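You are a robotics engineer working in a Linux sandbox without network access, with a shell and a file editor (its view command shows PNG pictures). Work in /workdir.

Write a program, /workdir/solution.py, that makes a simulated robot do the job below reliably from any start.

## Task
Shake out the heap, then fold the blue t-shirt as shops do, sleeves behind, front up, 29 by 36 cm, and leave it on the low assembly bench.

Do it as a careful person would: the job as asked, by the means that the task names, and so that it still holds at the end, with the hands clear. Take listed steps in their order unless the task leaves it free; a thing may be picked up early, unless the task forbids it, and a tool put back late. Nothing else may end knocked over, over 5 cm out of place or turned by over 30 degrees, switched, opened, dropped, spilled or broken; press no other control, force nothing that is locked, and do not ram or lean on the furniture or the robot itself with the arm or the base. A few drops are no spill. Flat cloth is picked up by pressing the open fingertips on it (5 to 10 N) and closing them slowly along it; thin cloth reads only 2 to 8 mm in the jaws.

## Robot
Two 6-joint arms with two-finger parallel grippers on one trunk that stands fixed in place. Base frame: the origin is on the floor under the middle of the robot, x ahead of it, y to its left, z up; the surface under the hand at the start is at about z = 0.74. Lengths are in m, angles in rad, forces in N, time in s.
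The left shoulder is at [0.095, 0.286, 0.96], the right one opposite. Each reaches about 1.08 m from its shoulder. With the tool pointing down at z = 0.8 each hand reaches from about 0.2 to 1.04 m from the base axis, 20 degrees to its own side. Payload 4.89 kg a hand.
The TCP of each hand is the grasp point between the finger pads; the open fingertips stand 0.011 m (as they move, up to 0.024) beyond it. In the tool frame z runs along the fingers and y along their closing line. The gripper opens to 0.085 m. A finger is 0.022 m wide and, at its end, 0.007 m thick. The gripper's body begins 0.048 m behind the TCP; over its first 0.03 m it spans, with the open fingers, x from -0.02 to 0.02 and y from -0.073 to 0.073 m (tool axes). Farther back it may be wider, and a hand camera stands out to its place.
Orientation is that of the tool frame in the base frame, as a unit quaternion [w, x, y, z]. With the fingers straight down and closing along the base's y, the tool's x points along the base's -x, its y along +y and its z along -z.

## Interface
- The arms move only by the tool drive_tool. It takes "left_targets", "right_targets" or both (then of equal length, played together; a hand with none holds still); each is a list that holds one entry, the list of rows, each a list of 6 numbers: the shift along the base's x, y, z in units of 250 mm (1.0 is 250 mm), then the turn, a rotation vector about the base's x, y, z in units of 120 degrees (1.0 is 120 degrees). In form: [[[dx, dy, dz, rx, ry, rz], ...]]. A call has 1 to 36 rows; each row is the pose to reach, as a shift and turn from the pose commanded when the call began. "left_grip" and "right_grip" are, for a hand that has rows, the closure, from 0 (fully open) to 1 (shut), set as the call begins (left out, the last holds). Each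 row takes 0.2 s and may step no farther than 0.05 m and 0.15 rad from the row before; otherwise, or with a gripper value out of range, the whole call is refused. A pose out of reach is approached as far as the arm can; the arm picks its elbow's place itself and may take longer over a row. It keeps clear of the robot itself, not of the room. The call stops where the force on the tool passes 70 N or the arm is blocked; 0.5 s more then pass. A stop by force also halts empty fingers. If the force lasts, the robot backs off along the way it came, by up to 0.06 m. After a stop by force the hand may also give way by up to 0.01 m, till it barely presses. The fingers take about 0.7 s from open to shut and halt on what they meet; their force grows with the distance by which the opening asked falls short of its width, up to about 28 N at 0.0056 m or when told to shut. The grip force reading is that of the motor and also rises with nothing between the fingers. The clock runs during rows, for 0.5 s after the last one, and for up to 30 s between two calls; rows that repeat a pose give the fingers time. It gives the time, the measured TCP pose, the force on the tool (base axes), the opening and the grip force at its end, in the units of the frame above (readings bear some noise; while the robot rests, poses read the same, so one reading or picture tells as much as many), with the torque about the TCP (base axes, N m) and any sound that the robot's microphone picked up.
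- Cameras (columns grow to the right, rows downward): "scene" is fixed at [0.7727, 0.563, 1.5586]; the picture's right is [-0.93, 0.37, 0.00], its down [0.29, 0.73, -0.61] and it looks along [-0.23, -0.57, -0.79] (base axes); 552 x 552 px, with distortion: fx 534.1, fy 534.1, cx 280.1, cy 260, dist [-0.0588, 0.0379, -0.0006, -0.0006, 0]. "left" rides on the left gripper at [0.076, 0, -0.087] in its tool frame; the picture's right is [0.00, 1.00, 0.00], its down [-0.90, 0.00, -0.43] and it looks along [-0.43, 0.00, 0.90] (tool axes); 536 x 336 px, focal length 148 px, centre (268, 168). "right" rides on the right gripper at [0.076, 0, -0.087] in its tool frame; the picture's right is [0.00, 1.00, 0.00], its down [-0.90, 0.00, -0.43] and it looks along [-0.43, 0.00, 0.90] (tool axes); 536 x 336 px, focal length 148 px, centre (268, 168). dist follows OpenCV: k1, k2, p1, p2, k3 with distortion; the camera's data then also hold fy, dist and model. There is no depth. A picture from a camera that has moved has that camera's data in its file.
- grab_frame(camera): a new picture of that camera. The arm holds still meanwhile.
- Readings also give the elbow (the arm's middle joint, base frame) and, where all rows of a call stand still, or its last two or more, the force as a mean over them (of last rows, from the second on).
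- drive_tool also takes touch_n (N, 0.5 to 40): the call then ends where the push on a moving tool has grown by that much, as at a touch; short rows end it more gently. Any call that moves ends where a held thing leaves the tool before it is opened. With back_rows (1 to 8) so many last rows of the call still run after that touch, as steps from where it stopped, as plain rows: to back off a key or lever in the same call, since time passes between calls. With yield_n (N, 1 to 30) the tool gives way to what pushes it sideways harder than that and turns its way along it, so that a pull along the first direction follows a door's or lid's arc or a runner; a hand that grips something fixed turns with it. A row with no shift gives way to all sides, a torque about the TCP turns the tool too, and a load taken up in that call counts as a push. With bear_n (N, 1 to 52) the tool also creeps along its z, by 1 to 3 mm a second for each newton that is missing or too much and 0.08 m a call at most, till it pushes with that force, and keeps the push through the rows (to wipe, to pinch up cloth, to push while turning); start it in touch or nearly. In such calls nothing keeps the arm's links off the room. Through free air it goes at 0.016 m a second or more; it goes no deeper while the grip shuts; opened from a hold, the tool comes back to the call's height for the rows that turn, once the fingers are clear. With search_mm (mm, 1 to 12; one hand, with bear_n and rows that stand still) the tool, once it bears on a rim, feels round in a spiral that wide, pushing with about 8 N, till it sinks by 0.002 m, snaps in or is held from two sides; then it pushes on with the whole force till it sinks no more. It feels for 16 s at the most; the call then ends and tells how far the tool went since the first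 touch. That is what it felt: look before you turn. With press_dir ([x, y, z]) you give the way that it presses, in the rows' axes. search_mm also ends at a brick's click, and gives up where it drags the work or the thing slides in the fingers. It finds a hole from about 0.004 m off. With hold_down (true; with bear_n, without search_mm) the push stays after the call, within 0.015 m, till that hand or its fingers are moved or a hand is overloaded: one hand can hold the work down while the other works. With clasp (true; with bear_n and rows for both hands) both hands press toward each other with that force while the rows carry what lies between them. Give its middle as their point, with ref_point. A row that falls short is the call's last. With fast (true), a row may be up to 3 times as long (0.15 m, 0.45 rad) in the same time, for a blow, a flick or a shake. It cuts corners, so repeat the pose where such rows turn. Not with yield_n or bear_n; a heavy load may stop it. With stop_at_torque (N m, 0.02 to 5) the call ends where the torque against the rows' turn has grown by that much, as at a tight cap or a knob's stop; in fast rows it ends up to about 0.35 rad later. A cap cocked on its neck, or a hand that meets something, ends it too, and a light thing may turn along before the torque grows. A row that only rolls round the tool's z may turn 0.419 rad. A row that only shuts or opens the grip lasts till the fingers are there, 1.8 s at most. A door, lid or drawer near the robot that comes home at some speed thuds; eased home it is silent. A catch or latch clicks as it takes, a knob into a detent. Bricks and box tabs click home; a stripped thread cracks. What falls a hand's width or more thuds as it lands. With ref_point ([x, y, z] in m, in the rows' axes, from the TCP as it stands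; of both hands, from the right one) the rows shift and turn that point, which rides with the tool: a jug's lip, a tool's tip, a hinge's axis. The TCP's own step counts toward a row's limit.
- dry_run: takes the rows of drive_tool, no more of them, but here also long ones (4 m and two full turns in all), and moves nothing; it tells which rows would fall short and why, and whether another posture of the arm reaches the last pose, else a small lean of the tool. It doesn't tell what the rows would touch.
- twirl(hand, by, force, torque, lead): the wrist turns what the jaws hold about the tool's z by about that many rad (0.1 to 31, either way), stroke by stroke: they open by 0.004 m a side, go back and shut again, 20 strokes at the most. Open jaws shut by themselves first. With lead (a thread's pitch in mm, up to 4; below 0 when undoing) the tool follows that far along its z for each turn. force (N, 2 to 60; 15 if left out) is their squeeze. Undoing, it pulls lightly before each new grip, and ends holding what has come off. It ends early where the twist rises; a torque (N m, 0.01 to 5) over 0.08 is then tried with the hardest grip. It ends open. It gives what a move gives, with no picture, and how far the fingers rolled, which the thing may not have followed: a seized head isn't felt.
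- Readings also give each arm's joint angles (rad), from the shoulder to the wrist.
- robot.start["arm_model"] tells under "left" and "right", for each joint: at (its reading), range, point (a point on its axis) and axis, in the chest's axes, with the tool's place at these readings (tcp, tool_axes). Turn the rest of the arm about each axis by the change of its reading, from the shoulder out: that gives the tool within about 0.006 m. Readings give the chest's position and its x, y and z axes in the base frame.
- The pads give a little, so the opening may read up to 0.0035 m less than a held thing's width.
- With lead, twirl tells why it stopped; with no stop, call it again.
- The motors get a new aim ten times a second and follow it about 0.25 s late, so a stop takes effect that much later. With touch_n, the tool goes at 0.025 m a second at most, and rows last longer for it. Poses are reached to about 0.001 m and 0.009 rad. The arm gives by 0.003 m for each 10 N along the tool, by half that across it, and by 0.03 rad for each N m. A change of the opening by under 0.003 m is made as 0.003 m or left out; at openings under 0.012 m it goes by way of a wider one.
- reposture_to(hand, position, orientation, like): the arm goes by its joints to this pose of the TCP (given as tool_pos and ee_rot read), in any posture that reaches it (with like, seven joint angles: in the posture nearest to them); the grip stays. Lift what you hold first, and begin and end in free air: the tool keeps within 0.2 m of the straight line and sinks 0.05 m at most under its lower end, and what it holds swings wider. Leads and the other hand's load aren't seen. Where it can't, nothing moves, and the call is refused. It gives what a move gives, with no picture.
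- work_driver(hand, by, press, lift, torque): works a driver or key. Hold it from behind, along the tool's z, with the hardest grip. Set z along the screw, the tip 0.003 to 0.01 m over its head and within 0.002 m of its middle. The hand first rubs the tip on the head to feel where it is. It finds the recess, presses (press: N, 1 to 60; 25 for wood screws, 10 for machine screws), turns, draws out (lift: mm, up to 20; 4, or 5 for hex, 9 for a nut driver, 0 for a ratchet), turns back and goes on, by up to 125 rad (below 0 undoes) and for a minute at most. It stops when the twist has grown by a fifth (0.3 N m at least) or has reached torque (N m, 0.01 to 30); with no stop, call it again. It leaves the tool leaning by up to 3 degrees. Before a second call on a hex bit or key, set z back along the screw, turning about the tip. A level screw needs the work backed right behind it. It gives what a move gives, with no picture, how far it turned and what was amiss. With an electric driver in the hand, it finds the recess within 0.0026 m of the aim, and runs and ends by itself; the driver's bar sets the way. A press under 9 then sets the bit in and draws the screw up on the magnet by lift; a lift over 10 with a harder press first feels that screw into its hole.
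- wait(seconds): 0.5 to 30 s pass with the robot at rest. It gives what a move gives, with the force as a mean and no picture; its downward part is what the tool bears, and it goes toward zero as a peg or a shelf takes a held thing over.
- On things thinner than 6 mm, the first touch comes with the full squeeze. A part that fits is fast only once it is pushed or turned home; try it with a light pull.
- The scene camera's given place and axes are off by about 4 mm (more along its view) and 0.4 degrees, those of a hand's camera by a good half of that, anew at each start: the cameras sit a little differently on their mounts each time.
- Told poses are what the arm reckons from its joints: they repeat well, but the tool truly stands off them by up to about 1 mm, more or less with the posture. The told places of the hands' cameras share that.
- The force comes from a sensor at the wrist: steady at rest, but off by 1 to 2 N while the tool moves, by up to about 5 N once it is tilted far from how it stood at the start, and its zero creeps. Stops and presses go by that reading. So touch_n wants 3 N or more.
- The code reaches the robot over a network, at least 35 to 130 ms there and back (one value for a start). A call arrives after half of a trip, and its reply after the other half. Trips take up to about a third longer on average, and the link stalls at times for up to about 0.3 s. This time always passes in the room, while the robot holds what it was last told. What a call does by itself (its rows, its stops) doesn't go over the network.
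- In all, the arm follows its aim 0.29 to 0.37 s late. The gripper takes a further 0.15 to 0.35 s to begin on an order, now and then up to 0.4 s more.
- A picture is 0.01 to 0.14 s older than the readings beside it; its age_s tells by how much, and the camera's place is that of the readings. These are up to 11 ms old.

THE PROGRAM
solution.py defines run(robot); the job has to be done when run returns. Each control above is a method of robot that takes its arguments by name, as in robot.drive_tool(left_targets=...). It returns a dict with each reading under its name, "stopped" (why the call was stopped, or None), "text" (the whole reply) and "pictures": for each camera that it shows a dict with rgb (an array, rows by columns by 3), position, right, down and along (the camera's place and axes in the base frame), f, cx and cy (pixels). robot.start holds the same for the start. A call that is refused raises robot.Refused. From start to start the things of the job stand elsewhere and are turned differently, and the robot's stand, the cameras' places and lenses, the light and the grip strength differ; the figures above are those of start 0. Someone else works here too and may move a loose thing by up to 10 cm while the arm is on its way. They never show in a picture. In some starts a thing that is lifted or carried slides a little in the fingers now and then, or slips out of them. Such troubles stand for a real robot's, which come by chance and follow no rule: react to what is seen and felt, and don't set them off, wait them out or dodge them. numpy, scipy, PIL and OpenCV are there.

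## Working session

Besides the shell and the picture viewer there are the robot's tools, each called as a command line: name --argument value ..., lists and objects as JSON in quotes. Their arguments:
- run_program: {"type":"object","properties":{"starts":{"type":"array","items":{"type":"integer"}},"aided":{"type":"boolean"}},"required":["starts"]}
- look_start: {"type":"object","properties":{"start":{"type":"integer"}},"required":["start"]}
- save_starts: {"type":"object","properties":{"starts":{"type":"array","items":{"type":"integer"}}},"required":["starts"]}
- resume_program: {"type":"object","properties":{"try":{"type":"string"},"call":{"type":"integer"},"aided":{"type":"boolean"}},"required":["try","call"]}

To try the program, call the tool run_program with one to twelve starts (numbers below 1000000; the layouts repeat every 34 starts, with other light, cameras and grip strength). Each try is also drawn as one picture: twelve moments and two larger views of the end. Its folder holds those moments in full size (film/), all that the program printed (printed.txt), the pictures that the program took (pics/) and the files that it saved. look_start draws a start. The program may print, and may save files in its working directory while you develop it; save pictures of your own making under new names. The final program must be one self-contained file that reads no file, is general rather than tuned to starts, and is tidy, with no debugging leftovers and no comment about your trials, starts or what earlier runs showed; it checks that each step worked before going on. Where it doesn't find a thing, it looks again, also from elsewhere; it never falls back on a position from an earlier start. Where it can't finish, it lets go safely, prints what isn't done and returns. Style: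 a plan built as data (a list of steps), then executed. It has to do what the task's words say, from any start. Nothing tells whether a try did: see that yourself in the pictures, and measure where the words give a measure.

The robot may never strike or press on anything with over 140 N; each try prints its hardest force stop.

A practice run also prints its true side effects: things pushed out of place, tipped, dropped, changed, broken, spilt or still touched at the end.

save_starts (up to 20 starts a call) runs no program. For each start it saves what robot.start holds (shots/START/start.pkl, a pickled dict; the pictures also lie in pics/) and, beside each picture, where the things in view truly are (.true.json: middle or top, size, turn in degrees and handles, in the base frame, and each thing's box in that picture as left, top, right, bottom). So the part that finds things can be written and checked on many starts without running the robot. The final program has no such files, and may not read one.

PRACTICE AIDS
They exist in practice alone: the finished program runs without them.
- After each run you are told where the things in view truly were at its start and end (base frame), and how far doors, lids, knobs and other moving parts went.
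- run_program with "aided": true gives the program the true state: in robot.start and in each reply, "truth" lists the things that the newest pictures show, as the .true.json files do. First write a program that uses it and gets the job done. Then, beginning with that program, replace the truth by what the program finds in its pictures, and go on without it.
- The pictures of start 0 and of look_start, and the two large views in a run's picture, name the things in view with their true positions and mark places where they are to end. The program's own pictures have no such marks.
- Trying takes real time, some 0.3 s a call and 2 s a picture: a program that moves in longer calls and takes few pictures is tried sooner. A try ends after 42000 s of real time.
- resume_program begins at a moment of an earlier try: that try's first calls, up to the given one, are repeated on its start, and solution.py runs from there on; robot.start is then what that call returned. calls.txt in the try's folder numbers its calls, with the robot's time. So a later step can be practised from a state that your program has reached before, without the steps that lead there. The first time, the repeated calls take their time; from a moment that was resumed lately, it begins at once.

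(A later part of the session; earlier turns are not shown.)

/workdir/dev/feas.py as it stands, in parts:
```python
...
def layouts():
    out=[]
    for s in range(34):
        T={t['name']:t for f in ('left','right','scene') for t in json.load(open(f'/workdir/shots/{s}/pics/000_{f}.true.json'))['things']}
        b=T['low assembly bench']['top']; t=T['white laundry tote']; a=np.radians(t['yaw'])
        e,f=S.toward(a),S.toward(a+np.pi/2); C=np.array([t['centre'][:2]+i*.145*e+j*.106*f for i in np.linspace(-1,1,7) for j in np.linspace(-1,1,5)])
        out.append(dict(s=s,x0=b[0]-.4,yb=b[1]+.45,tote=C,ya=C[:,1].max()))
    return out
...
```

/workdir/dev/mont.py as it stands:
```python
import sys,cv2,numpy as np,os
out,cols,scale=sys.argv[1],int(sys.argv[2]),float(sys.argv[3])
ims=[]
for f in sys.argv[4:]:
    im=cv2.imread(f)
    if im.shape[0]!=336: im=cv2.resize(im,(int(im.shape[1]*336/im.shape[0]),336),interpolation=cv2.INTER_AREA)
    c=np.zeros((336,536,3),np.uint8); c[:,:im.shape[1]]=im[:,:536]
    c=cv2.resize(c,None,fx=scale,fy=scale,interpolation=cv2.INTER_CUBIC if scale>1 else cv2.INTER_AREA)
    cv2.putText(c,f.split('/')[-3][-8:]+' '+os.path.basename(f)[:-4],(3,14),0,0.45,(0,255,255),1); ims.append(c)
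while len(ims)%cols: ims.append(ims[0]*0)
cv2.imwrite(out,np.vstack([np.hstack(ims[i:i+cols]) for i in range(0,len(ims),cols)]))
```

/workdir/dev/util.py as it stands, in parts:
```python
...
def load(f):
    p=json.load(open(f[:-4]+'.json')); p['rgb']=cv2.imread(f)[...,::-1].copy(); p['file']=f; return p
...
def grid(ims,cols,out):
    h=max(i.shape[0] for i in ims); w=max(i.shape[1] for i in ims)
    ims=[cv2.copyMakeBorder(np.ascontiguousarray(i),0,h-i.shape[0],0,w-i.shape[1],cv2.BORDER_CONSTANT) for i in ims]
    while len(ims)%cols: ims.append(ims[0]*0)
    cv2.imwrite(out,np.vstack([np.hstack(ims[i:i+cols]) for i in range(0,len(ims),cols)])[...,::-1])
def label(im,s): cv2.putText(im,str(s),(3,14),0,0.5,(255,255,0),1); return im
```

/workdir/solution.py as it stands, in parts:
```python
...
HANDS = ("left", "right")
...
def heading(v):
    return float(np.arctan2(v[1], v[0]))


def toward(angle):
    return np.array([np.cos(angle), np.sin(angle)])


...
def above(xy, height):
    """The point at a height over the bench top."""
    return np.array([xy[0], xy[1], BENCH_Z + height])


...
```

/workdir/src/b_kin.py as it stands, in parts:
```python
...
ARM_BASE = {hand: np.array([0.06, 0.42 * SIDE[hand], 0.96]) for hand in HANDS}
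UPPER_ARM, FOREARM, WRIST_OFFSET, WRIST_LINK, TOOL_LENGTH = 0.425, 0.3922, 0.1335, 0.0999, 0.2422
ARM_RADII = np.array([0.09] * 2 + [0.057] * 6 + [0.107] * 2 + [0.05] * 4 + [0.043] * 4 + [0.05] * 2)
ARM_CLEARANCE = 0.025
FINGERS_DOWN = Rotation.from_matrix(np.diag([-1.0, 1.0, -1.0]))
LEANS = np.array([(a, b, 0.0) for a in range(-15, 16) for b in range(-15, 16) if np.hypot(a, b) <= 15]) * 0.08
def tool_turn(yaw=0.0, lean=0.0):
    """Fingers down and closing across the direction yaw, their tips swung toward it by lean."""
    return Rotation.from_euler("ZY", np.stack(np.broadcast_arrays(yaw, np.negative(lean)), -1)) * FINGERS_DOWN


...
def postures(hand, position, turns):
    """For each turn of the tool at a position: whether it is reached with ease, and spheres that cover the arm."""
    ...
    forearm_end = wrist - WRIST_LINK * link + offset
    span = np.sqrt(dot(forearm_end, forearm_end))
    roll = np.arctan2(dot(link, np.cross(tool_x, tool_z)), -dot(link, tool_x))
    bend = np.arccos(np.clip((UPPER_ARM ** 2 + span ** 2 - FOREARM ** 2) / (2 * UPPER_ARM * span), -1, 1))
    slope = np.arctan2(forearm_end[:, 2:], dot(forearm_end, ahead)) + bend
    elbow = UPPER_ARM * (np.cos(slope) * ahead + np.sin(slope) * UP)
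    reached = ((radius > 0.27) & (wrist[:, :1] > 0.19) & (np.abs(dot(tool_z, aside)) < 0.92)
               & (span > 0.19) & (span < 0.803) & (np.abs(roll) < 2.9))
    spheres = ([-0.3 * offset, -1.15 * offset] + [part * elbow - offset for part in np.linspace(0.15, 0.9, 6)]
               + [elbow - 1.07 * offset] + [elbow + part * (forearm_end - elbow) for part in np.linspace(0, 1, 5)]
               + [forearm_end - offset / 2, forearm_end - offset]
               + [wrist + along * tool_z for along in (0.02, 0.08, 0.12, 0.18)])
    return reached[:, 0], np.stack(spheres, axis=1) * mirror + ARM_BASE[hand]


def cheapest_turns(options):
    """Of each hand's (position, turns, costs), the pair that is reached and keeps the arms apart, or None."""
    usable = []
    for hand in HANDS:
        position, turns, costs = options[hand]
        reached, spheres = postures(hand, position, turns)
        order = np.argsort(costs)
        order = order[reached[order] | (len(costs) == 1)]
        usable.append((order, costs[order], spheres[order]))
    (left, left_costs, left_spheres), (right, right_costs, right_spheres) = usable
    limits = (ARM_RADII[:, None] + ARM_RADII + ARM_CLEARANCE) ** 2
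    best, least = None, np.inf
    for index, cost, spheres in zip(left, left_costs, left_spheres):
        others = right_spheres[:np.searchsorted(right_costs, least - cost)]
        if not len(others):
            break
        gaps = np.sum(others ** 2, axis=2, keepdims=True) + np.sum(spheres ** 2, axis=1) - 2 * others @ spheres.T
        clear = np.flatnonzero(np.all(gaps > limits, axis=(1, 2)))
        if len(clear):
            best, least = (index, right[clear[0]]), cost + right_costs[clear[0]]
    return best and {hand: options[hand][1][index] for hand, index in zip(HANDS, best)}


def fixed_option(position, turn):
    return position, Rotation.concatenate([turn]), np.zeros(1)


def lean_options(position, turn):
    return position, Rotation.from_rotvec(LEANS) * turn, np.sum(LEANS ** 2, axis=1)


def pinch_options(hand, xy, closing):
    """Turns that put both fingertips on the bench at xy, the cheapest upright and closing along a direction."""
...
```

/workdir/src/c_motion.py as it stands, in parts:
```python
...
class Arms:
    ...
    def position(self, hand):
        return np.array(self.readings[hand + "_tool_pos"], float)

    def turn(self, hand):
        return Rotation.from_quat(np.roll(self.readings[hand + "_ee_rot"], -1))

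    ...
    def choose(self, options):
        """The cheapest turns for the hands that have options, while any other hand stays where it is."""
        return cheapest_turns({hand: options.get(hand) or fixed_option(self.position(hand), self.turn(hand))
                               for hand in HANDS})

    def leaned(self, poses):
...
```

```bash
cd /workdir; cut -c1-230 runs/008_start13/log.txt; cat > dev/v8.py <<'E'
import sys; sys.path.insert(0,'dev'); from util import *
run=sys.argv[1]
fs=sorted(glob.glob(run+'/pics/*.png')); ims=[]
for f in fs[1:]:
    p=load(f); im=p['rgb']
    if 'scene' in f: im=cv2.resize(im,(336,336))
    elif p['position'][2]>1.15 and abs(p['along'][1])<0.05 and abs(p['position'][0]-0.53)<0.05: im=top(p,(0.6,0.3),half=(0.4,0.4),res=0.0024)[0]
    ims.append(label(im.copy(),os.path.basename(f)))
grid(ims,5,'v/a.png')
E
python3 dev/v8.py runs/008_start13
```

```text
   # pinch {'left': ((0.895, 0.217), -0.0, np.float64(0.1)), 'right': ((0.315, 0.217), -0.0, np.float64(0.1))}
1 [16] t=113.0 pinch n=8 L(0.895 0.217 0.780) w50.2 F(-0.2 0.0 0.1) R(0.314 0.217 0.768) w50.5 F(0.4 0.0 0.5) 
2 [43] t=114.2 pinch/stay n=2 L(0.896 0.217 0.774) w50.2 F(-0.3 0.0 0.4) R(0.314 0.217 0.764) w50.5 F(0.1 0.3 3.2) 
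3 [127] t=118.0 pinch/stay n=3 L(0.899 0.218 0.767) w0.0 F(-0.1 -0.4 1.6) R(0.313 0.210 0.768) w4.3 F(-0.2 0.6 1.5) STOP stopped in row 1 (right hand): the arm was blocked (hand on the other arm); the commanded pose is now the mea
4 [154] t=118.9 carry n=5 L(0.899 0.220 0.768) w0.0 F(0.2 -0.2 0.8) R(0.312 0.210 0.768) w4.3 F(0.0 0.6 0.7) STOP stopped in row 2 (left hand): the arm was blocked (upper arm on the other arm); the commanded pose is now the measur
5 pic left pics (0.91, [[0.266, 0.586, 0.742], [0.29, 0.141, 0.752], [0.807, 0.124, 0.743], [0.799, 0.59, 0.743]], [0.943, 0.359, 0.742])
6 pic right pics (0.91, [[0.266, 0.586, 0.742], [0.29, 0.141, 0.752], [0.807, 0.124, 0.743], [0.799, 0.59, 0.743]], [0.943, 0.359, 0.742])
7 pic scene pics (0.91, [[0.266, 0.586, 0.742], [0.29, 0.141, 0.752], [0.807, 0.124, 0.743], [0.799, 0.59, 0.743]], [0.943, 0.359, 0.742])
8 [195] t=120.3 carry n=7 L(0.897 0.200 0.797) w0.0 F(-0.2 0.0 -0.1) R(0.312 0.200 0.787) w4.3 F(-0.2 0.8 0.2) 
9 [224] t=122.2 release/stay n=3 L(0.897 0.200 0.798) w39.9 F(0.0 0.1 -0.3) R(0.312 0.200 0.787) w40.3 F(-0.7 0.2 0.1) 
10 [227] t=123.4 release n=2 L(0.898 0.199 0.857) w39.9 F(0.3 -0.5 -0.9) R(0.312 0.199 0.793) w40.3 F(-0.1 0.2 -0.3) 
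11 [232] t=125.7 look n=4 L(0.600 0.250 1.240) w85.1 F(0.2 0.9 0.4) R(0.400 -0.149 1.140) w85.1 F(-2.1 -0.3 -0.6) 
12 pic left look (0.91, [[0.262, 0.58, 0.742], [0.291, 0.132, 0.745], [0.807, 0.124, 0.743], [0.795, 0.589, 0.743]], [0.942, 0.36, 0.742])
13 pic scene look (0.91, [[0.262, 0.58, 0.742], [0.291, 0.132, 0.745], [0.807, 0.124, 0.743], [0.795, 0.589, 0.743]], [0.942, 0.36, 0.742])
   # pinch {'left': ((0.895, 0.362), -0.0, np.float64(0.1)), 'right': ((0.315, 0.362), -3.67, np.float64(0.3))}
14 [239] t=128.3 pinch n=9 L(0.894 0.362 0.882) w50.5 F(0.2 -0.9 0.5) R(0.315 0.362 0.835) w50.5 F(-0.8 1.3 -0.8) 
15 [242] t=129.5 pinch/stay n=2 L(0.895 0.361 0.877) w50.5 F(0.5 -0.8 0.4) R(0.313 0.364 0.829) w50.5 F(0.2 1.6 -0.2) 
16 [247] t=131.9 pinch/stay n=3 L(0.898 0.360 0.868) w0.0 F(0.6 -0.6 0.2) R(0.310 0.366 0.821) w0.0 F(-0.2 1.6 -0.3) 
17 [250] t=132.9 carry n=5 L(0.894 0.343 0.841) w0.0 F(0.0 -0.4 0.3) R(0.315 0.347 0.836) w0.0 F(-0.6 1.3 -0.3) 
18 pic left pics (0.91, [[0.262, 0.58, 0.742], [0.291, 0.132, 0.745], [0.807, 0.124, 0.743], [0.795, 0.589, 0.743]], [0.942, 0.36, 0.742])
19 pic right pics (0.91, [[0.262, 0.58, 0.742], [0.291, 0.132, 0.745], [0.807, 0.124, 0.743], [0.795, 0.589, 0.743]], [0.942, 0.36, 0.742])
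20 pic scene pics (0.91, [[0.262, 0.58, 0.742], [0.291, 0.132, 0.745], [0.807, 0.124, 0.743], [0.795, 0.589, 0.743]], [0.942, 0.36, 0.742])
21 [257] t=134.2 carry n=6 L(0.895 0.308 0.851) w0.0 F(0.4 -0.5 0.1) R(0.315 0.343 0.837) w0.0 F(-0.5 1.6 -0.3) 
22 [262] t=136.4 release/stay n=3 L(0.895 0.308 0.851) w39.9 F(0.5 -0.1 0.4) R(0.314 0.344 0.837) w39.9 F(-0.2 2.0 -0.7) 
23 [264] t=137.4 release n=2 L(0.895 0.307 0.910) w39.9 F(0.3 -0.7 0.5) R(0.314 0.344 0.847) w39.9 F(-0.9 1.6 -0.4) 
24 [271] t=140.3 look n=6 L(0.600 0.251 1.240) w85.1 F(0.0 -0.1 0.1) R(0.401 -0.150 1.140) w85.1 F(-2.5 -0.8 -1.0) 
25 pic left look (0.91, [[0.262, 0.58, 0.742], [0.291, 0.132, 0.745], [0.807, 0.124, 0.743], [0.795, 0.589, 0.743]], [0.942, 0.36, 0.742])
26 pic scene look (0.91, [[0.262, 0.58, 0.742], [0.291, 0.132, 0.745], [0.807, 0.124, 0.743], [0.795, 0.589, 0.743]], [0.942, 0.36, 0.742])
   # pinch {'left': ((0.597, 0.33699999999999997), -1.57, np.float64(0.0)), 'right': ((0.597, 0.097), 1.57, np.float64(0.0))}
27 [290] t=144.1 pinch n=9 L(0.597 0.336 0.768) w50.5 F(0.1 0.5 0.5) R(0.597 0.097 0.768) w50.5 F(-0.4 0.3 0.0) 
28 [308] t=145.3 pinch/stay n=2 L(0.597 0.337 0.763) w50.5 F(-0.4 0.0 1.6) R(0.597 0.097 0.763) w50.5 F(-0.7 0.0 0.1) 
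29 [400] t=148.2 pinch/stay n=3 L(0.597 0.337 0.766) w3.6 F(-0.7 0.7 7.0) R(0.596 0.097 0.764) w0.0 F(-3.7 0.2 7.0) 
30 [461] t=150.4 carry n=7 L(0.777 0.337 1.067) w3.6 F(0.0 0.0 -1.4) R(0.777 0.097 1.067) w0.0 F(-1.2 -0.3 -0.2) 
31 pic left pics (0.16, [[0.673, 0.47, 0.742], [0.779, 0.256, 0.748], [0.767, 0.205, 0.741], [0.736, 0.496, 0.741]], [0.925, 0.338, 0.757])
32 pic right pics (0.16, [[0.673, 0.47, 0.742], [0.779, 0.256, 0.748], [0.767, 0.205, 0.741], [0.736, 0.496, 0.741]], [0.925, 0.34, 0.757])
33 pic scene pics (0.16, [[0.673, 0.469, 0.742], [0.779, 0.256, 0.748], [0.767, 0.205, 0.741], [0.736, 0.496, 0.741]], [0.926, 0.336, 0.758])
34 [563] t=154.0 carry n=12 L(0.417 0.337 0.780) w3.6 F(0.3 0.2 0.9) R(0.417 0.098 0.780) w0.0 F(0.1 0.0 0.8) 
35 [613] t=156.0 release/stay n=3 L(0.417 0.337 0.780) w39.6 F(-0.4 -0.2 1.0) R(0.417 0.098 0.780) w39.9 F(0.3 0.2 0.8) 
36 [635] t=157.2 release n=2 L(0.416 0.336 0.899) w39.6 F(0.0 0.1 0.2) R(0.417 0.097 0.900) w39.9 F(-0.5 -0.6 0.1) 
37 [640] t=159.4 look n=6 L(0.601 0.250 1.090) w84.8 F(0.1 0.4 0.2) R(0.400 -0.150 1.140) w85.1 F(-2.0 -0.8 -1.2) 
38 pic left look (0.25, [[0.591, 0.481, 0.742], [0.674, 0.259, 0.747], [0.658, 0.195, 0.741], [0.667, 0.494, 0.741]], [0.706, 0.378, 0.746])
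39 pic scene look (0.25, [[0.591, 0.481, 0.742], [0.674, 0.259, 0.747], [0.658, 0.195, 0.741], [0.667, 0.494, 0.741]], [0.706, 0.378, 0.746])
```

View /workdir/v/a.png

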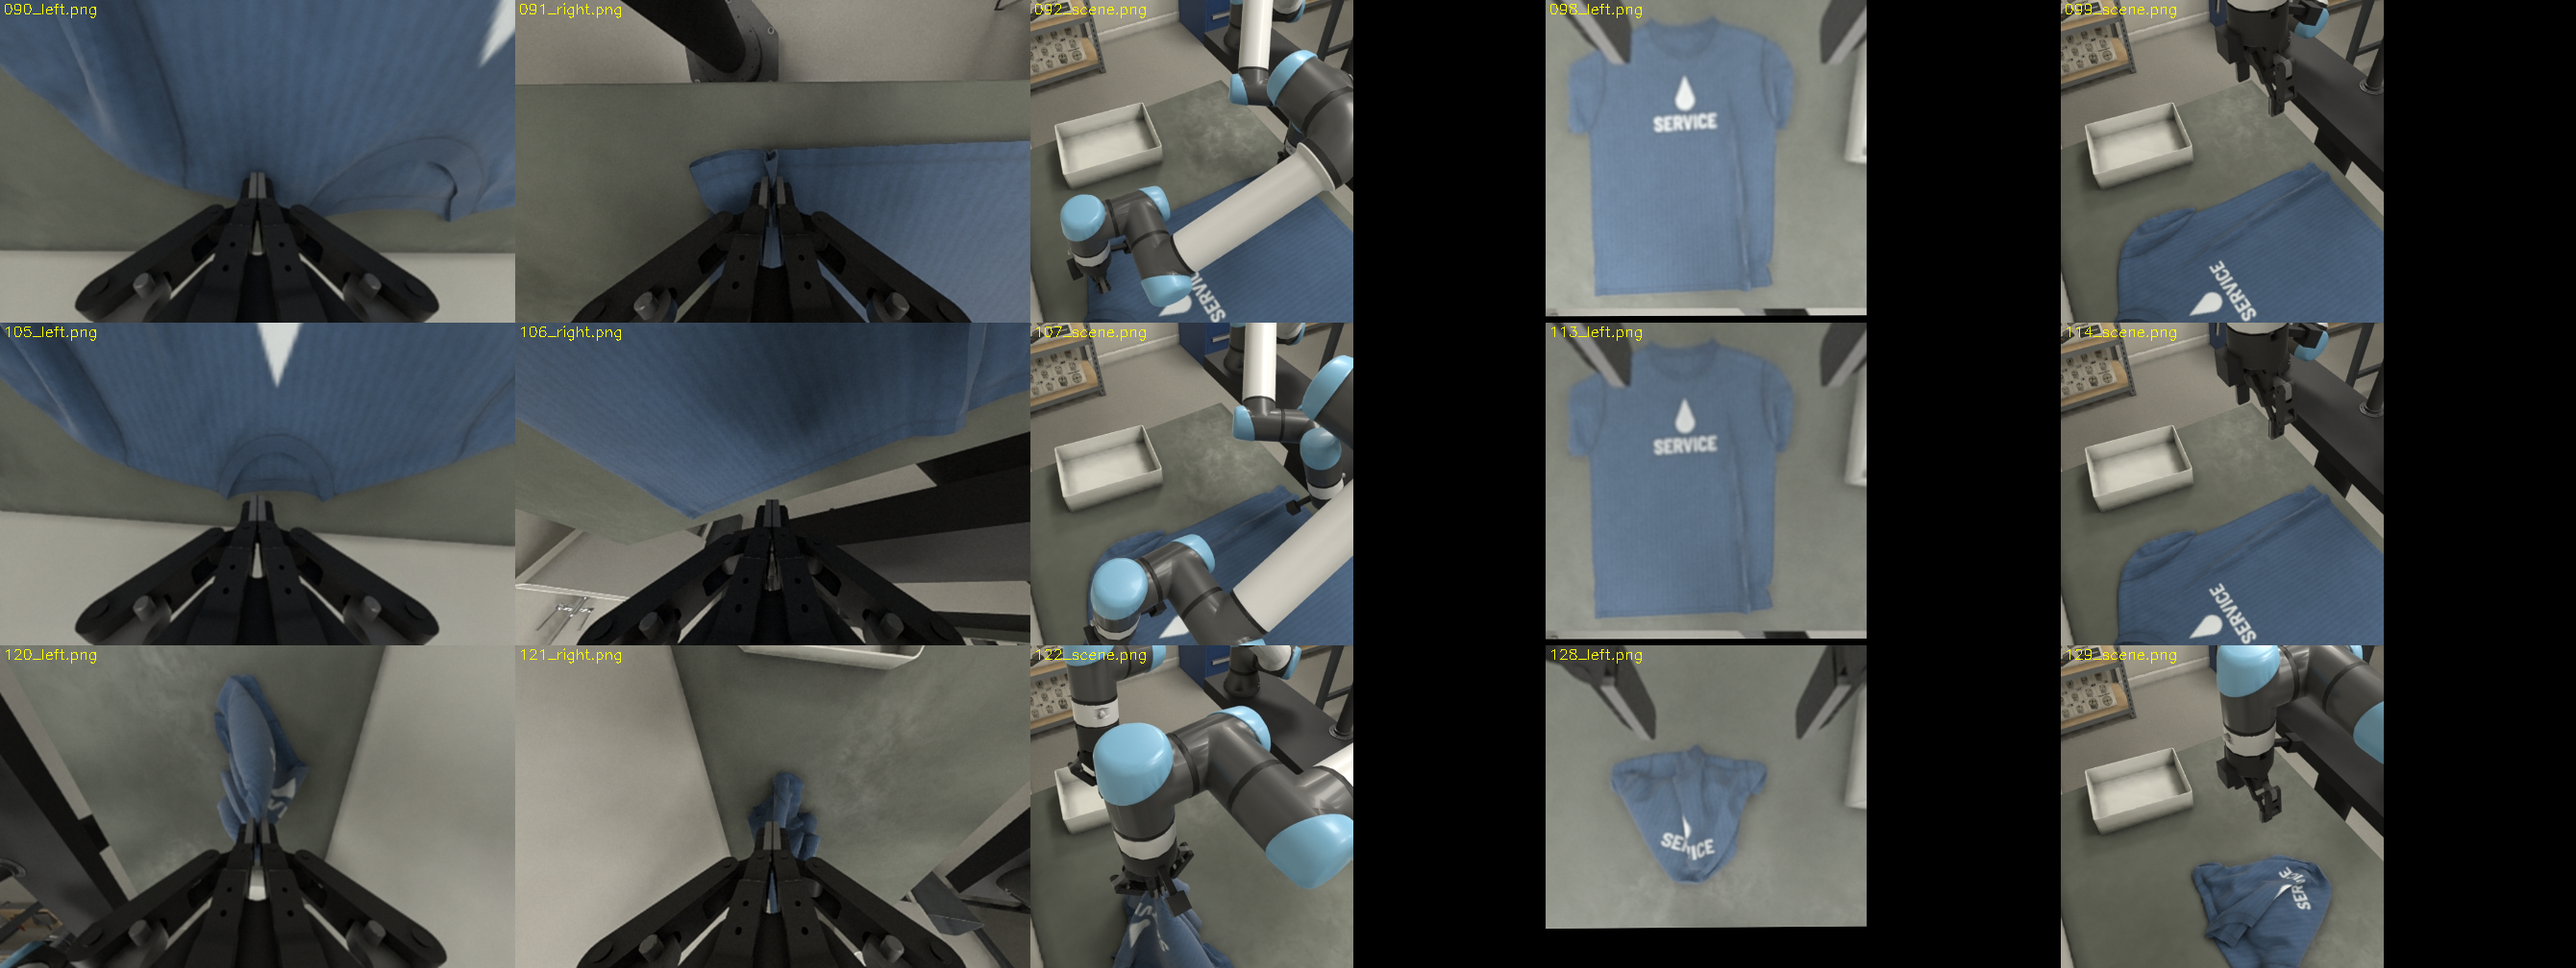

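```bash
cd /workdir; cat > /tmp/t.py <<'E'
import sys; sys.path.insert(0,'dev'); sys.path.insert(0,'.'); from util import *; import solution as S
from scipy.spatial.transform import Rotation as Ro
np.set_printoptions(precision=3,suppress=True,linewidth=200)
rec=pickle.load(open('runs/008_start13/rec.pkl','rb'))
for n,name,kw,res in rec:
    if n in (1,2,3,4,8,10,14,16,17,21,23):
        o={h:S.postures(h,np.array(res[h+'_tool_pos']),Ro.from_quat(np.roll(res[h+'_ee_rot'],-1)))[1][0] for h in S.HANDS}
        D=np.linalg.norm(o['left'][:,None]-o['right'],axis=2)-S.ARM_RADII[:,None]-S.ARM_RADII; i,j=np.unravel_index(D.argmin(),D.shape)
        print(n,round(D.min(),3),i,j,o['left'][i],o['right'][j],o['left'][9],res['left_elbow'],o['right'][9],res['right_elbow'])
        print('    ',[l for l in res['text'].split('\n') if 'reach' in l or 'stopped' in l])
E
python3 /tmp/t.py; python3 dev/mont.py v/a.png 2 2 runs/008_start13/pics/092_scene.png runs/008_start13/pics/107_scene.png
```

```text
1 0.03 5 16 [0.269 0.268 1.088] [0.336 0.217 0.989] [0.427 0.389 1.173] [0.426, 0.382, 1.1731] [ 0.223 -0.184  1.273] [0.218, -0.1799, 1.2732]
     ['left hand out of reach, approached as far as the arm can: row 8 (row 8: the arm would meet the other arm; short by 0.01 m and 0.0 rad)']
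2 0.03 5 16 [0.27  0.268 1.086] [0.335 0.216 0.985] [0.429 0.388 1.169] [0.4281, 0.3818, 1.1691] [ 0.224 -0.182  1.272] [0.2191, -0.178, 1.2721]
     []
3 0.026 5 16 [0.272 0.269 1.083] [0.336 0.214 0.989] [0.431 0.389 1.164] [0.431, 0.383, 1.164] [ 0.223 -0.186  1.275] [0.217, -0.1822, 1.275]
     ['stopped in row 1 (right hand): the arm was blocked (hand on the other arm); the commanded pose is now the measured one']
4 0.026 5 16 [0.272 0.269 1.083] [0.336 0.215 0.989] [0.431 0.39  1.165] [0.4309, 0.3832, 1.1652] [ 0.223 -0.186  1.275] [0.2181, -0.1821, 1.275]
     ['right hand out of reach, approached as far as the arm can: row 1 (row 1: the arm would meet the other arm; short by 0.004 m and 0.017 rad)', 'stopped in row 2 (left hand): the arm was blocked (upper arm on the other arm); the commanded pose is now the measured one']
8 0.028 5 16 [0.264 0.266 1.092] [0.332 0.197 1.008] [0.422 0.384 1.18 ] [0.4208, 0.3769, 1.1799] [ 0.214 -0.202  1.291] [0.209, -0.1982, 1.2901]
     ['right hand out of reach, approached as far as the arm can: row 1 (row 1: the arm would meet the other arm; short by 0.013 m and 0.017 rad)']
10 0.042 5 16 [0.258 0.271 1.107] [0.331 0.192 1.014] [0.406 0.394 1.205] [0.4061, 0.3868, 1.2049] [ 0.212 -0.207  1.295] [0.206, -0.2029, 1.295]
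     ['right hand out of reach, approached as far as the arm can: row 1 (row 1: the arm would meet the other arm; short by 0.054 m and 0.192 rad)']
14 0.048 5 15 [0.26  0.31  1.135] [0.34  0.217 1.052] [0.367 0.457 1.252] [0.3669, 0.4509, 1.252] [ 0.249 -0.148  1.226] [0.243, -0.1441, 1.226]
     ['left hand out of reach, approached as far as the arm can: row 7 (row 7: the arm would meet the other arm; short by 0.048 m and 0.07 rad)']
16 0.048 5 15 [0.264 0.31  1.131] [0.335 0.22  1.037] [0.374 0.457 1.244] [0.3741, 0.451, 1.2439] [ 0.249 -0.142  1.22 ] [0.2438, -0.1379, 1.22]
     []
17 0.03 5 15 [0.269 0.306 1.122] [0.325 0.208 1.057] [0.387 0.451 1.229] [0.388, 0.445, 1.2292] [ 0.24  -0.155  1.239] [0.234, -0.1509, 1.2389]
     ['right hand out of reach, approached as far as the arm can: row 1 (row 1: the arm would meet the other arm; short by 0.006 m and 0.017 rad)']
21 0.029 5 15 [0.262 0.297 1.124] [0.324 0.205 1.059] [0.385 0.437 1.233] [0.3851, 0.43, 1.233] [ 0.239 -0.157  1.242] [0.234, -0.153, 1.242]
     ['right hand out of reach, approached as far as the arm can: row 1 (row 1: the arm would meet the other arm; short by 0.036 m and 0.017 rad)']
23 0.046 5 15 [0.245 0.296 1.143] [0.326 0.202 1.067] [0.356 0.436 1.265] [0.356, 0.4292, 1.265] [ 0.238 -0.161  1.246] [0.232, -0.1581, 1.2461]
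     ['right hand out of reach, approached as far as the arm can: row 1 (row 1: the arm would meet the other arm; short by 0.049 m and 0.122 rad)']
```

View /workdir/v/a.png

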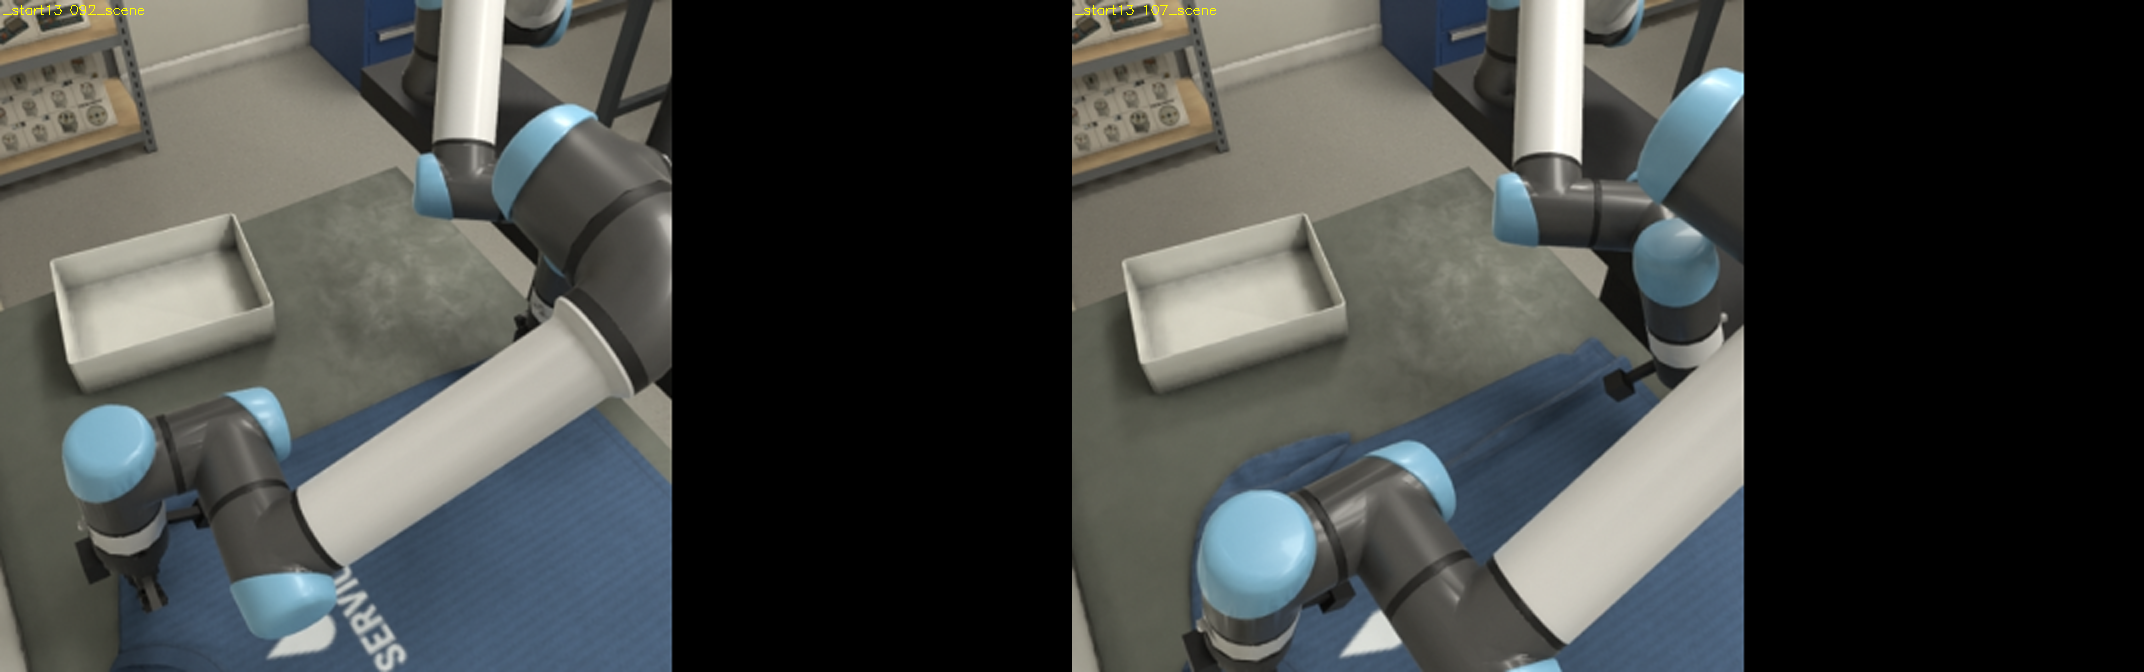

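```bash
cd /workdir; cat > dev/fitcol2.py <<'E'
import sys,pickle,re,numpy as np; sys.path.insert(0,'.'); import solution as S
from scipy.spatial.transform import Rotation as Ro
from scipy import optimize
D=[d for s in (0,1,3,4) for d in pickle.load(open(f'runs/007_start{s}/dry.pkl','rb'))]
def sph(h,p,r):
    s=S.postures(h,p,r)[1][0]; z=r.as_matrix()[:,2]; x=r.as_matrix()[:,0]; B=S.ARM_BASE[h]
    off=(B-s[1])/1.15; el=s[9]; fe=s[13]; w=p-.2422*z; w1=fe-off; link=(w-w1)/.0999
    P=[B-.3*off,B-1.15*off]+[B+t*(el-B)-off for t in np.linspace(.15,.9,7)]+[el-1.15*off,el-.55*off,el]+[el+(fe-el)*t for t in (.25,.5,.75)]+[fe+.15*off,fe-off/2,w1-.02*link,w1+.045*link,w-.025*z,w+.03*z,w+.08*z,w+.13*z,w+.18*z]
    return np.array(P)
G=np.array([0,1]+[2]*7+[3,4,4]+[5]*3+[6,6,7,8,9,10,10,11,11]); names='base sh upper elcap el fore w1 w1cap link w2cap tool grip'.split()
def dist(L,R): return np.linalg.norm(sph('left',*L)[:,None]-sph('right',*R),axis=2)
X=[];Y=[]
for d in D:
    if d[0]==2 or 'body' in d[5] or 'row 1' in d[5] or 'row 2' in d[5]: continue
    X.append(dist((d[1],Ro.from_quat(d[2])),(d[3],Ro.from_quat(d[4])))); Y.append('other arm' in d[5])
X=np.array(X);Y=np.array(Y); Bd=[]
for run in ('006','008'):
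    for n,name,kw,res in pickle.load(open(f'runs/{run}_start13/rec.pkl','rb')):
        if name=='drive_tool' and 'other arm' in res['text'] and n not in (11,24,23,10):
            Bd.append(dist(*[(np.array(res[h+'_tool_pos']),Ro.from_quat(np.roll(res[h+'_ee_rot'],-1))) for h in S.HANDS]))
Bd=np.array(Bd)
def m(r,X=X): r=r[G]; return (X-r[:,None]-r[None]).min((1,2))
r0=np.array([.06,.06,.05,.06,.06,.04,.04,.04,.04,.04,.04,.045])+.008
f=lambda r:np.logaddexp(0,np.where(Y,1,-1)*m(r)/0.004).clip(0,6).sum()+2000*((r-r0)**2).sum()
r=optimize.minimize(f,r0,method='Powell').x; print(dict(zip(names,r.round(3).tolist())))
M=m(r)
for mg in (0,0.005,0.01,0.02,0.03): print(mg,((M<mg)&~Y).sum(),((M>=mg)&Y).sum())
print(m(r,Bd).round(3))
for b in Bd:
    i,j=np.unravel_index((b-r[G][:,None]-r[G]).argmin(),b.shape); print(names[G[i]],names[G[j]],b[i,j].round(3),end='; ')
E
python3 dev/fitcol2.py
```

```text
{'base': 0.068, 'sh': 0.092, 'upper': 0.057, 'elcap': 0.101, 'el': 0.068, 'fore': 0.048, 'w1': 0.05, 'w1cap': 0.045, 'link': 0.031, 'w2cap': 0.04, 'tool': 0.037, 'grip': 0.054}
0 43 45
0.005 89 23
0.01 146 12
0.02 302 2
0.03 456 0
[ 0.006  0.01   0.015  0.001  0.002  0.002  0.001 -0.003 -0.002  0.004
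  0.036  0.005  0.007]
elcap w2cap 0.147; elcap w2cap 0.151; elcap w2cap 0.155; upper tool 0.094; upper tool 0.095; upper tool 0.095; upper w2cap 0.097; upper w2cap 0.093; upper w2cap 0.094; upper w2cap 0.1; elcap w2cap 0.176; elcap w2cap 0.146; elcap w2cap 0.147; 
```

```bash
cd /workdir; python3 - <<'E'
s=open('/workdir/src/b_kin.py').read()
s=s.replace("ARM_RADII = np.array([0.09] * 2 + [0.057] * 6 + [0.107] * 2 + [0.05] * 4 + [0.043] * 4 + [0.05] * 2)\nARM_CLEARANCE = 0.025\n",
"ARM_RADII = np.repeat([0.068, 0.092, 0.057, 0.101, 0.068, 0.05, 0.042, 0.054], [1, 1, 6, 1, 2, 5, 4, 2])\nARM_CLEARANCES = (0.07, 0.05, 0.03)\n")
a=s.index('    spheres = (['); b=s.index('    return reached[:, 0]')
s=s[:a]+'''    spheres = ([-0.3 * offset, -1.15 * offset] + [part * elbow - offset for part in np.linspace(0.15, 0.9, 6)]
               + [elbow - part * offset for part in (1.15, 0.55)]
               + [elbow + part * (forearm_end - elbow) for part in np.linspace(0, 1, 5)]
               + [forearm_end - offset / 2, forearm_end - offset - 0.02 * link]
               + [wrist + along * tool_z for along in (-0.025, 0.03, 0.08, 0.13, 0.18)])
'''+s[b:]
s=s.replace('''def cheapest_turns(options):''','''def cheapest_turns(options, clearance):''').replace('ARM_RADII + ARM_CLEARANCE)','ARM_RADII + clearance)')
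open('/workdir/src/b_kin.py','w').write(s)
s=open('/workdir/src/c_motion.py').read()
s=s.replace('''        return cheapest_turns({hand: options.get(hand) or fixed_option(self.position(hand), self.turn(hand))
                               for hand in HANDS})
''','''        options = {hand: options.get(hand) or fixed_option(self.position(hand), self.turn(hand)) for hand in HANDS}
        return next(filter(None, (cheapest_turns(options, clearance) for clearance in ARM_CLEARANCES)), None)
''')
open('/workdir/src/c_motion.py','w').write(s)
E
cat src/*.py dev/e4.py dev/proxy.py > solution.py
cat > dev/feas2.py <<'E'
import sys,json,numpy as np; sys.path.insert(0,'.'); sys.path.insert(0,'dev'); import solution as S
from feas import layouts
def lean(r): return np.arccos(-r.as_matrix()[2,2].clip(-1,1))
def fmt(t,cl=None):
    if not t: return '   ---      '
    z=t['right'].as_matrix()[:,2]
    return '%.1f/%.1f@%4d'%(lean(t['left']),lean(t['right']),np.degrees(S.heading(z)))
mg=float(sys.argv[2])
def pin(a,b,cl): return fmt(S.cheapest_turns({'left':S.pinch_options('left',a,cl),'right':S.pinch_options('right',b,cl)},mg))
def air(a,za,b,zb): return fmt(S.cheapest_turns({'left':S.lean_options(S.above(a,za),S.tool_turn(0)),'right':S.lean_options(S.above(b,zb),S.tool_turn(1))},mg))
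for th in map(float,sys.argv[3:]):
    hx=float(sys.argv[1]); print('theta',th); a=np.radians(th); e=S.toward(a); n=S.toward(a+np.pi/2)
    for L in layouts():
        if L['s'] not in (0,2,9,10,12,13,20,24,26,29,30,32): continue
        x0=L['x0']; yc=L['ya']+.34
        near=np.array([x0+hx+.03,yc-.145]); far=near+[.585,0]
        r=[pin(far,near,np.pi/2),air(far,.23,near,.12)]
        off=(L['tote']@n).max()+.04     # right fold line
        hemx=x0+hx+.29*np.sin(a); H=np.array([hemx,(off-hemx*n[0])/n[1]])
        near=H+.03*e; far=near+.585*e
        r+=[air(far,.035,near,.035),pin(far+.29*n,near+.29*n,a+np.pi/2),air(far+.12*n,.21,near+.2*n,.11)]
        m=H+.32*e
        r+=[pin(m+.265*n,m+.025*n,a),air(m+.265*n+.05*e,.33,m+.025*n+.05*e,.33)]
        print('%2d'%L['s'],' | '.join(r))
E
echo "pinch1 top1 lay1 pinch2 top2 pinch3 top3"; python3 dev/feas2.py 0.04 0.06 0 15 25
```

```text
pinch1 top1 lay1 pinch2 top2 pinch3 top3
theta 0.0
 0 0.0/0.2@  14 | 0.1/0.3@  71 | 0.3/0.1@  90 | 0.2/0.5@ 150 | 0.3/0.4@  63 | 0.0/0.0@   0 | 0.0/0.0@   0
 2 0.2/0.5@ 150 | 0.3/0.3@  75 | 0.0/0.2@  26 | 0.2/0.5@ 150 | 0.3/0.5@  90 | 0.0/0.0@   0 | 0.0/0.0@   0
 9 0.1/0.4@  14 | 0.3/0.3@  75 | 0.4/0.1@  90 | 0.2/0.5@  59 | 0.4/0.5@  45 | 0.0/0.0@   0 | 0.0/0.0@   0
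10 0.2/0.5@ 150 | 0.3/0.5@ 108 | 0.0/0.3@  71 | 0.2/0.6@ 150 | 0.3/0.6@ 146 | 0.0/0.0@   0 | 0.0/0.1@  90
12 0.3/0.5@ 165 | 0.1/0.5@  90 | 0.1/0.2@  26 | 0.2/0.5@ 150 | 0.3/0.6@  98 | 0.0/0.0@   0 | 0.0/0.0@   0
13 0.0/0.3@  44 | 0.2/0.3@  56 | 0.1/0.1@  45 | 0.3/0.5@ 165 | 0.2/0.4@  68 | 0.0/0.0@   0 | 0.0/0.0@   0
20 0.3/0.6@  44 | 0.5/0.5@  63 | 0.4/0.3@  75 | 0.5/0.7@ 120 | 0.5/0.7@  63 | 0.0/0.0@   0 | 0.0/0.2@   0
24 0.3/0.5@ 180 | 0.2/0.5@  90 | 0.1/0.2@  26 | 0.1/0.6@ 150 | 0.3/0.5@ 153 | 0.0/0.0@   0 | 0.0/0.0@   0
26 0.4/0.6@ 150 | 0.3/0.5@  71 | 0.2/0.3@  33 | 0.3/0.7@ 150 | 0.4/0.6@  82 | 0.0/0.0@   0 | 0.0/0.1@  90
29 0.5/0.7@ 150 | 0.4/0.7@  69 | 0.3/0.5@  59 |    ---       | 0.5/0.7@ 139 | 0.0/0.0@   0 | 0.0/0.3@  33
30 0.2/0.5@ 150 | 0.4/0.5@ 149 | 0.0/0.3@  90 | 0.3/0.6@ 150 | 0.3/0.6@ 135 | 0.0/0.0@   0 | 0.0/0.2@  90
32 0.2/0.4@   0 | 0.3/0.2@  90 | 0.6/0.0@   0 | 0.0/0.5@  44 | 0.4/0.4@  68 | 0.0/0.0@   0 | 0.0/0.0@   0
theta 15.0
 0 0.0/0.2@  14 | 0.1/0.3@  71 | 0.2/0.0@   0 | 0.1/0.2@ 180 | 0.1/0.2@  63 | 0.0/0.0@   0 | 0.0/0.0@   0
 2 0.2/0.5@ 150 | 0.3/0.3@  75 | 0.1/0.0@   0 | 0.1/0.4@ 180 | 0.1/0.3@  75 | 0.0/0.0@   0 | 0.0/0.1@  90
 9 0.1/0.4@  14 | 0.3/0.3@  75 | 0.5/0.0@   0 | 0.0/0.2@  29 | 0.3/0.2@  63 | 0.0/0.0@   0 | 0.0/0.0@   0
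10 0.2/0.5@ 150 | 0.3/0.5@ 108 | 0.1/0.1@  90 | 0.1/0.5@ 150 | 0.2/0.5@  99 | 0.0/0.0@   0 | 0.0/0.3@  33
12 0.3/0.5@ 165 | 0.1/0.5@  90 | 0.0/0.1@  45 | 0.2/0.5@ 165 | 0.1/0.5@  99 | 0.0/0.0@   0 | 0.0/0.2@  45
13 0.0/0.3@  44 | 0.2/0.3@  56 | 0.2/0.0@   0 | 0.1/0.3@ 180 | 0.1/0.2@  45 | 0.0/0.0@   0 | 0.0/0.0@   0
20 0.3/0.6@  44 | 0.5/0.5@  63 | 0.5/0.1@  90 | 0.3/0.5@  74 | 0.4/0.5@  71 | 0.0/0.0@   0 | 0.0/0.4@  36
24 0.3/0.5@ 180 | 0.2/0.5@  90 | 0.1/0.0@   0 | 0.1/0.4@ 180 | 0.1/0.3@  75 | 0.0/0.0@   0 | 0.0/0.1@  90
26 0.4/0.6@ 150 | 0.3/0.5@  71 | 0.3/0.0@   0 | 0.3/0.5@ 165 | 0.2/0.4@  53 | 0.0/0.0@   0 | 0.0/0.2@  45
29 0.5/0.7@ 150 | 0.4/0.7@  69 | 0.5/0.1@  90 | 0.1/0.6@  74 | 0.4/0.5@  63 | 0.0/0.0@   0 | 0.0/0.5@  45
30 0.2/0.5@ 150 | 0.4/0.5@ 149 | 0.1/0.1@  90 | 0.2/0.5@ 150 | 0.2/0.5@ 108 | 0.0/0.0@   0 | 0.0/0.3@  45
32 0.2/0.4@   0 | 0.3/0.2@  90 | 0.6/0.0@   0 | 0.0/0.1@  14 | 0.3/0.1@  90 | 0.0/0.0@   0 | 0.0/0.0@   0
theta 25.0
 0 0.0/0.2@  14 | 0.1/0.3@  71 | 0.1/0.0@   0 | 0.0/0.0@   0 | 0.0/0.1@  90 | 0.0/0.0@   0 | 0.0/0.0@   0
 2 0.2/0.5@ 150 | 0.3/0.3@  75 | 0.0/0.0@   0 | 0.1/0.4@-170 | 0.0/0.3@  71 | 0.0/0.0@   0 | 0.0/0.3@  33
 9 0.1/0.4@  14 | 0.3/0.3@  75 | 0.4/0.0@   0 | 0.0/0.0@   0 | 0.2/0.1@  90 | 0.0/0.0@   0 | 0.0/0.1@   0
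10 0.2/0.5@ 150 | 0.3/0.5@ 108 | 0.0/0.0@   0 | 0.1/0.5@ 175 | 0.1/0.3@ 104 | 0.0/0.0@   0 | 0.0/0.5@  45
12 0.3/0.5@ 165 | 0.1/0.5@  90 | 0.0/0.1@  90 | 0.0/0.5@ 160 | 0.1/0.4@ 101 | 0.0/0.1@ 115 | 0.0/0.5@  51
13 0.0/0.3@  44 | 0.2/0.3@  56 | 0.1/0.0@   0 | 0.0/0.0@   0 | 0.0/0.1@  90 | 0.0/0.0@   0 | 0.0/0.0@   0
20 0.3/0.6@  44 | 0.5/0.5@  63 | 0.4/0.0@   0 | 0.0/0.4@  69 | 0.4/0.4@  63 | 0.0/0.3@  99 | 0.0/0.6@  50
24 0.3/0.5@ 180 | 0.2/0.5@  90 | 0.1/0.0@   0 | 0.1/0.3@-170 | 0.0/0.2@  90 | 0.0/0.0@   0 | 0.0/0.2@  26
26 0.4/0.6@ 150 | 0.3/0.5@  71 | 0.2/0.0@   0 | 0.2/0.3@ 175 | 0.1/0.3@  56 | 0.0/0.0@   0 | 0.0/0.4@  21
29 0.5/0.7@ 150 | 0.4/0.7@  69 | 0.4/0.0@   0 | 0.0/0.5@  69 | 0.4/0.4@  90 | 0.0/0.4@  84 | 0.0/0.7@  40
30 0.2/0.5@ 150 | 0.4/0.5@ 149 | 0.0/0.0@   0 | 0.0/0.5@ 175 | 0.1/0.3@ 104 | 0.0/0.0@   0 | 0.0/0.5@  45
32 0.2/0.4@   0 | 0.3/0.2@  90 | 0.5/0.0@   0 | 0.0/0.0@   0 | 0.2/0.0@   0 | 0.0/0.0@   0 | 0.0/0.0@   0
```

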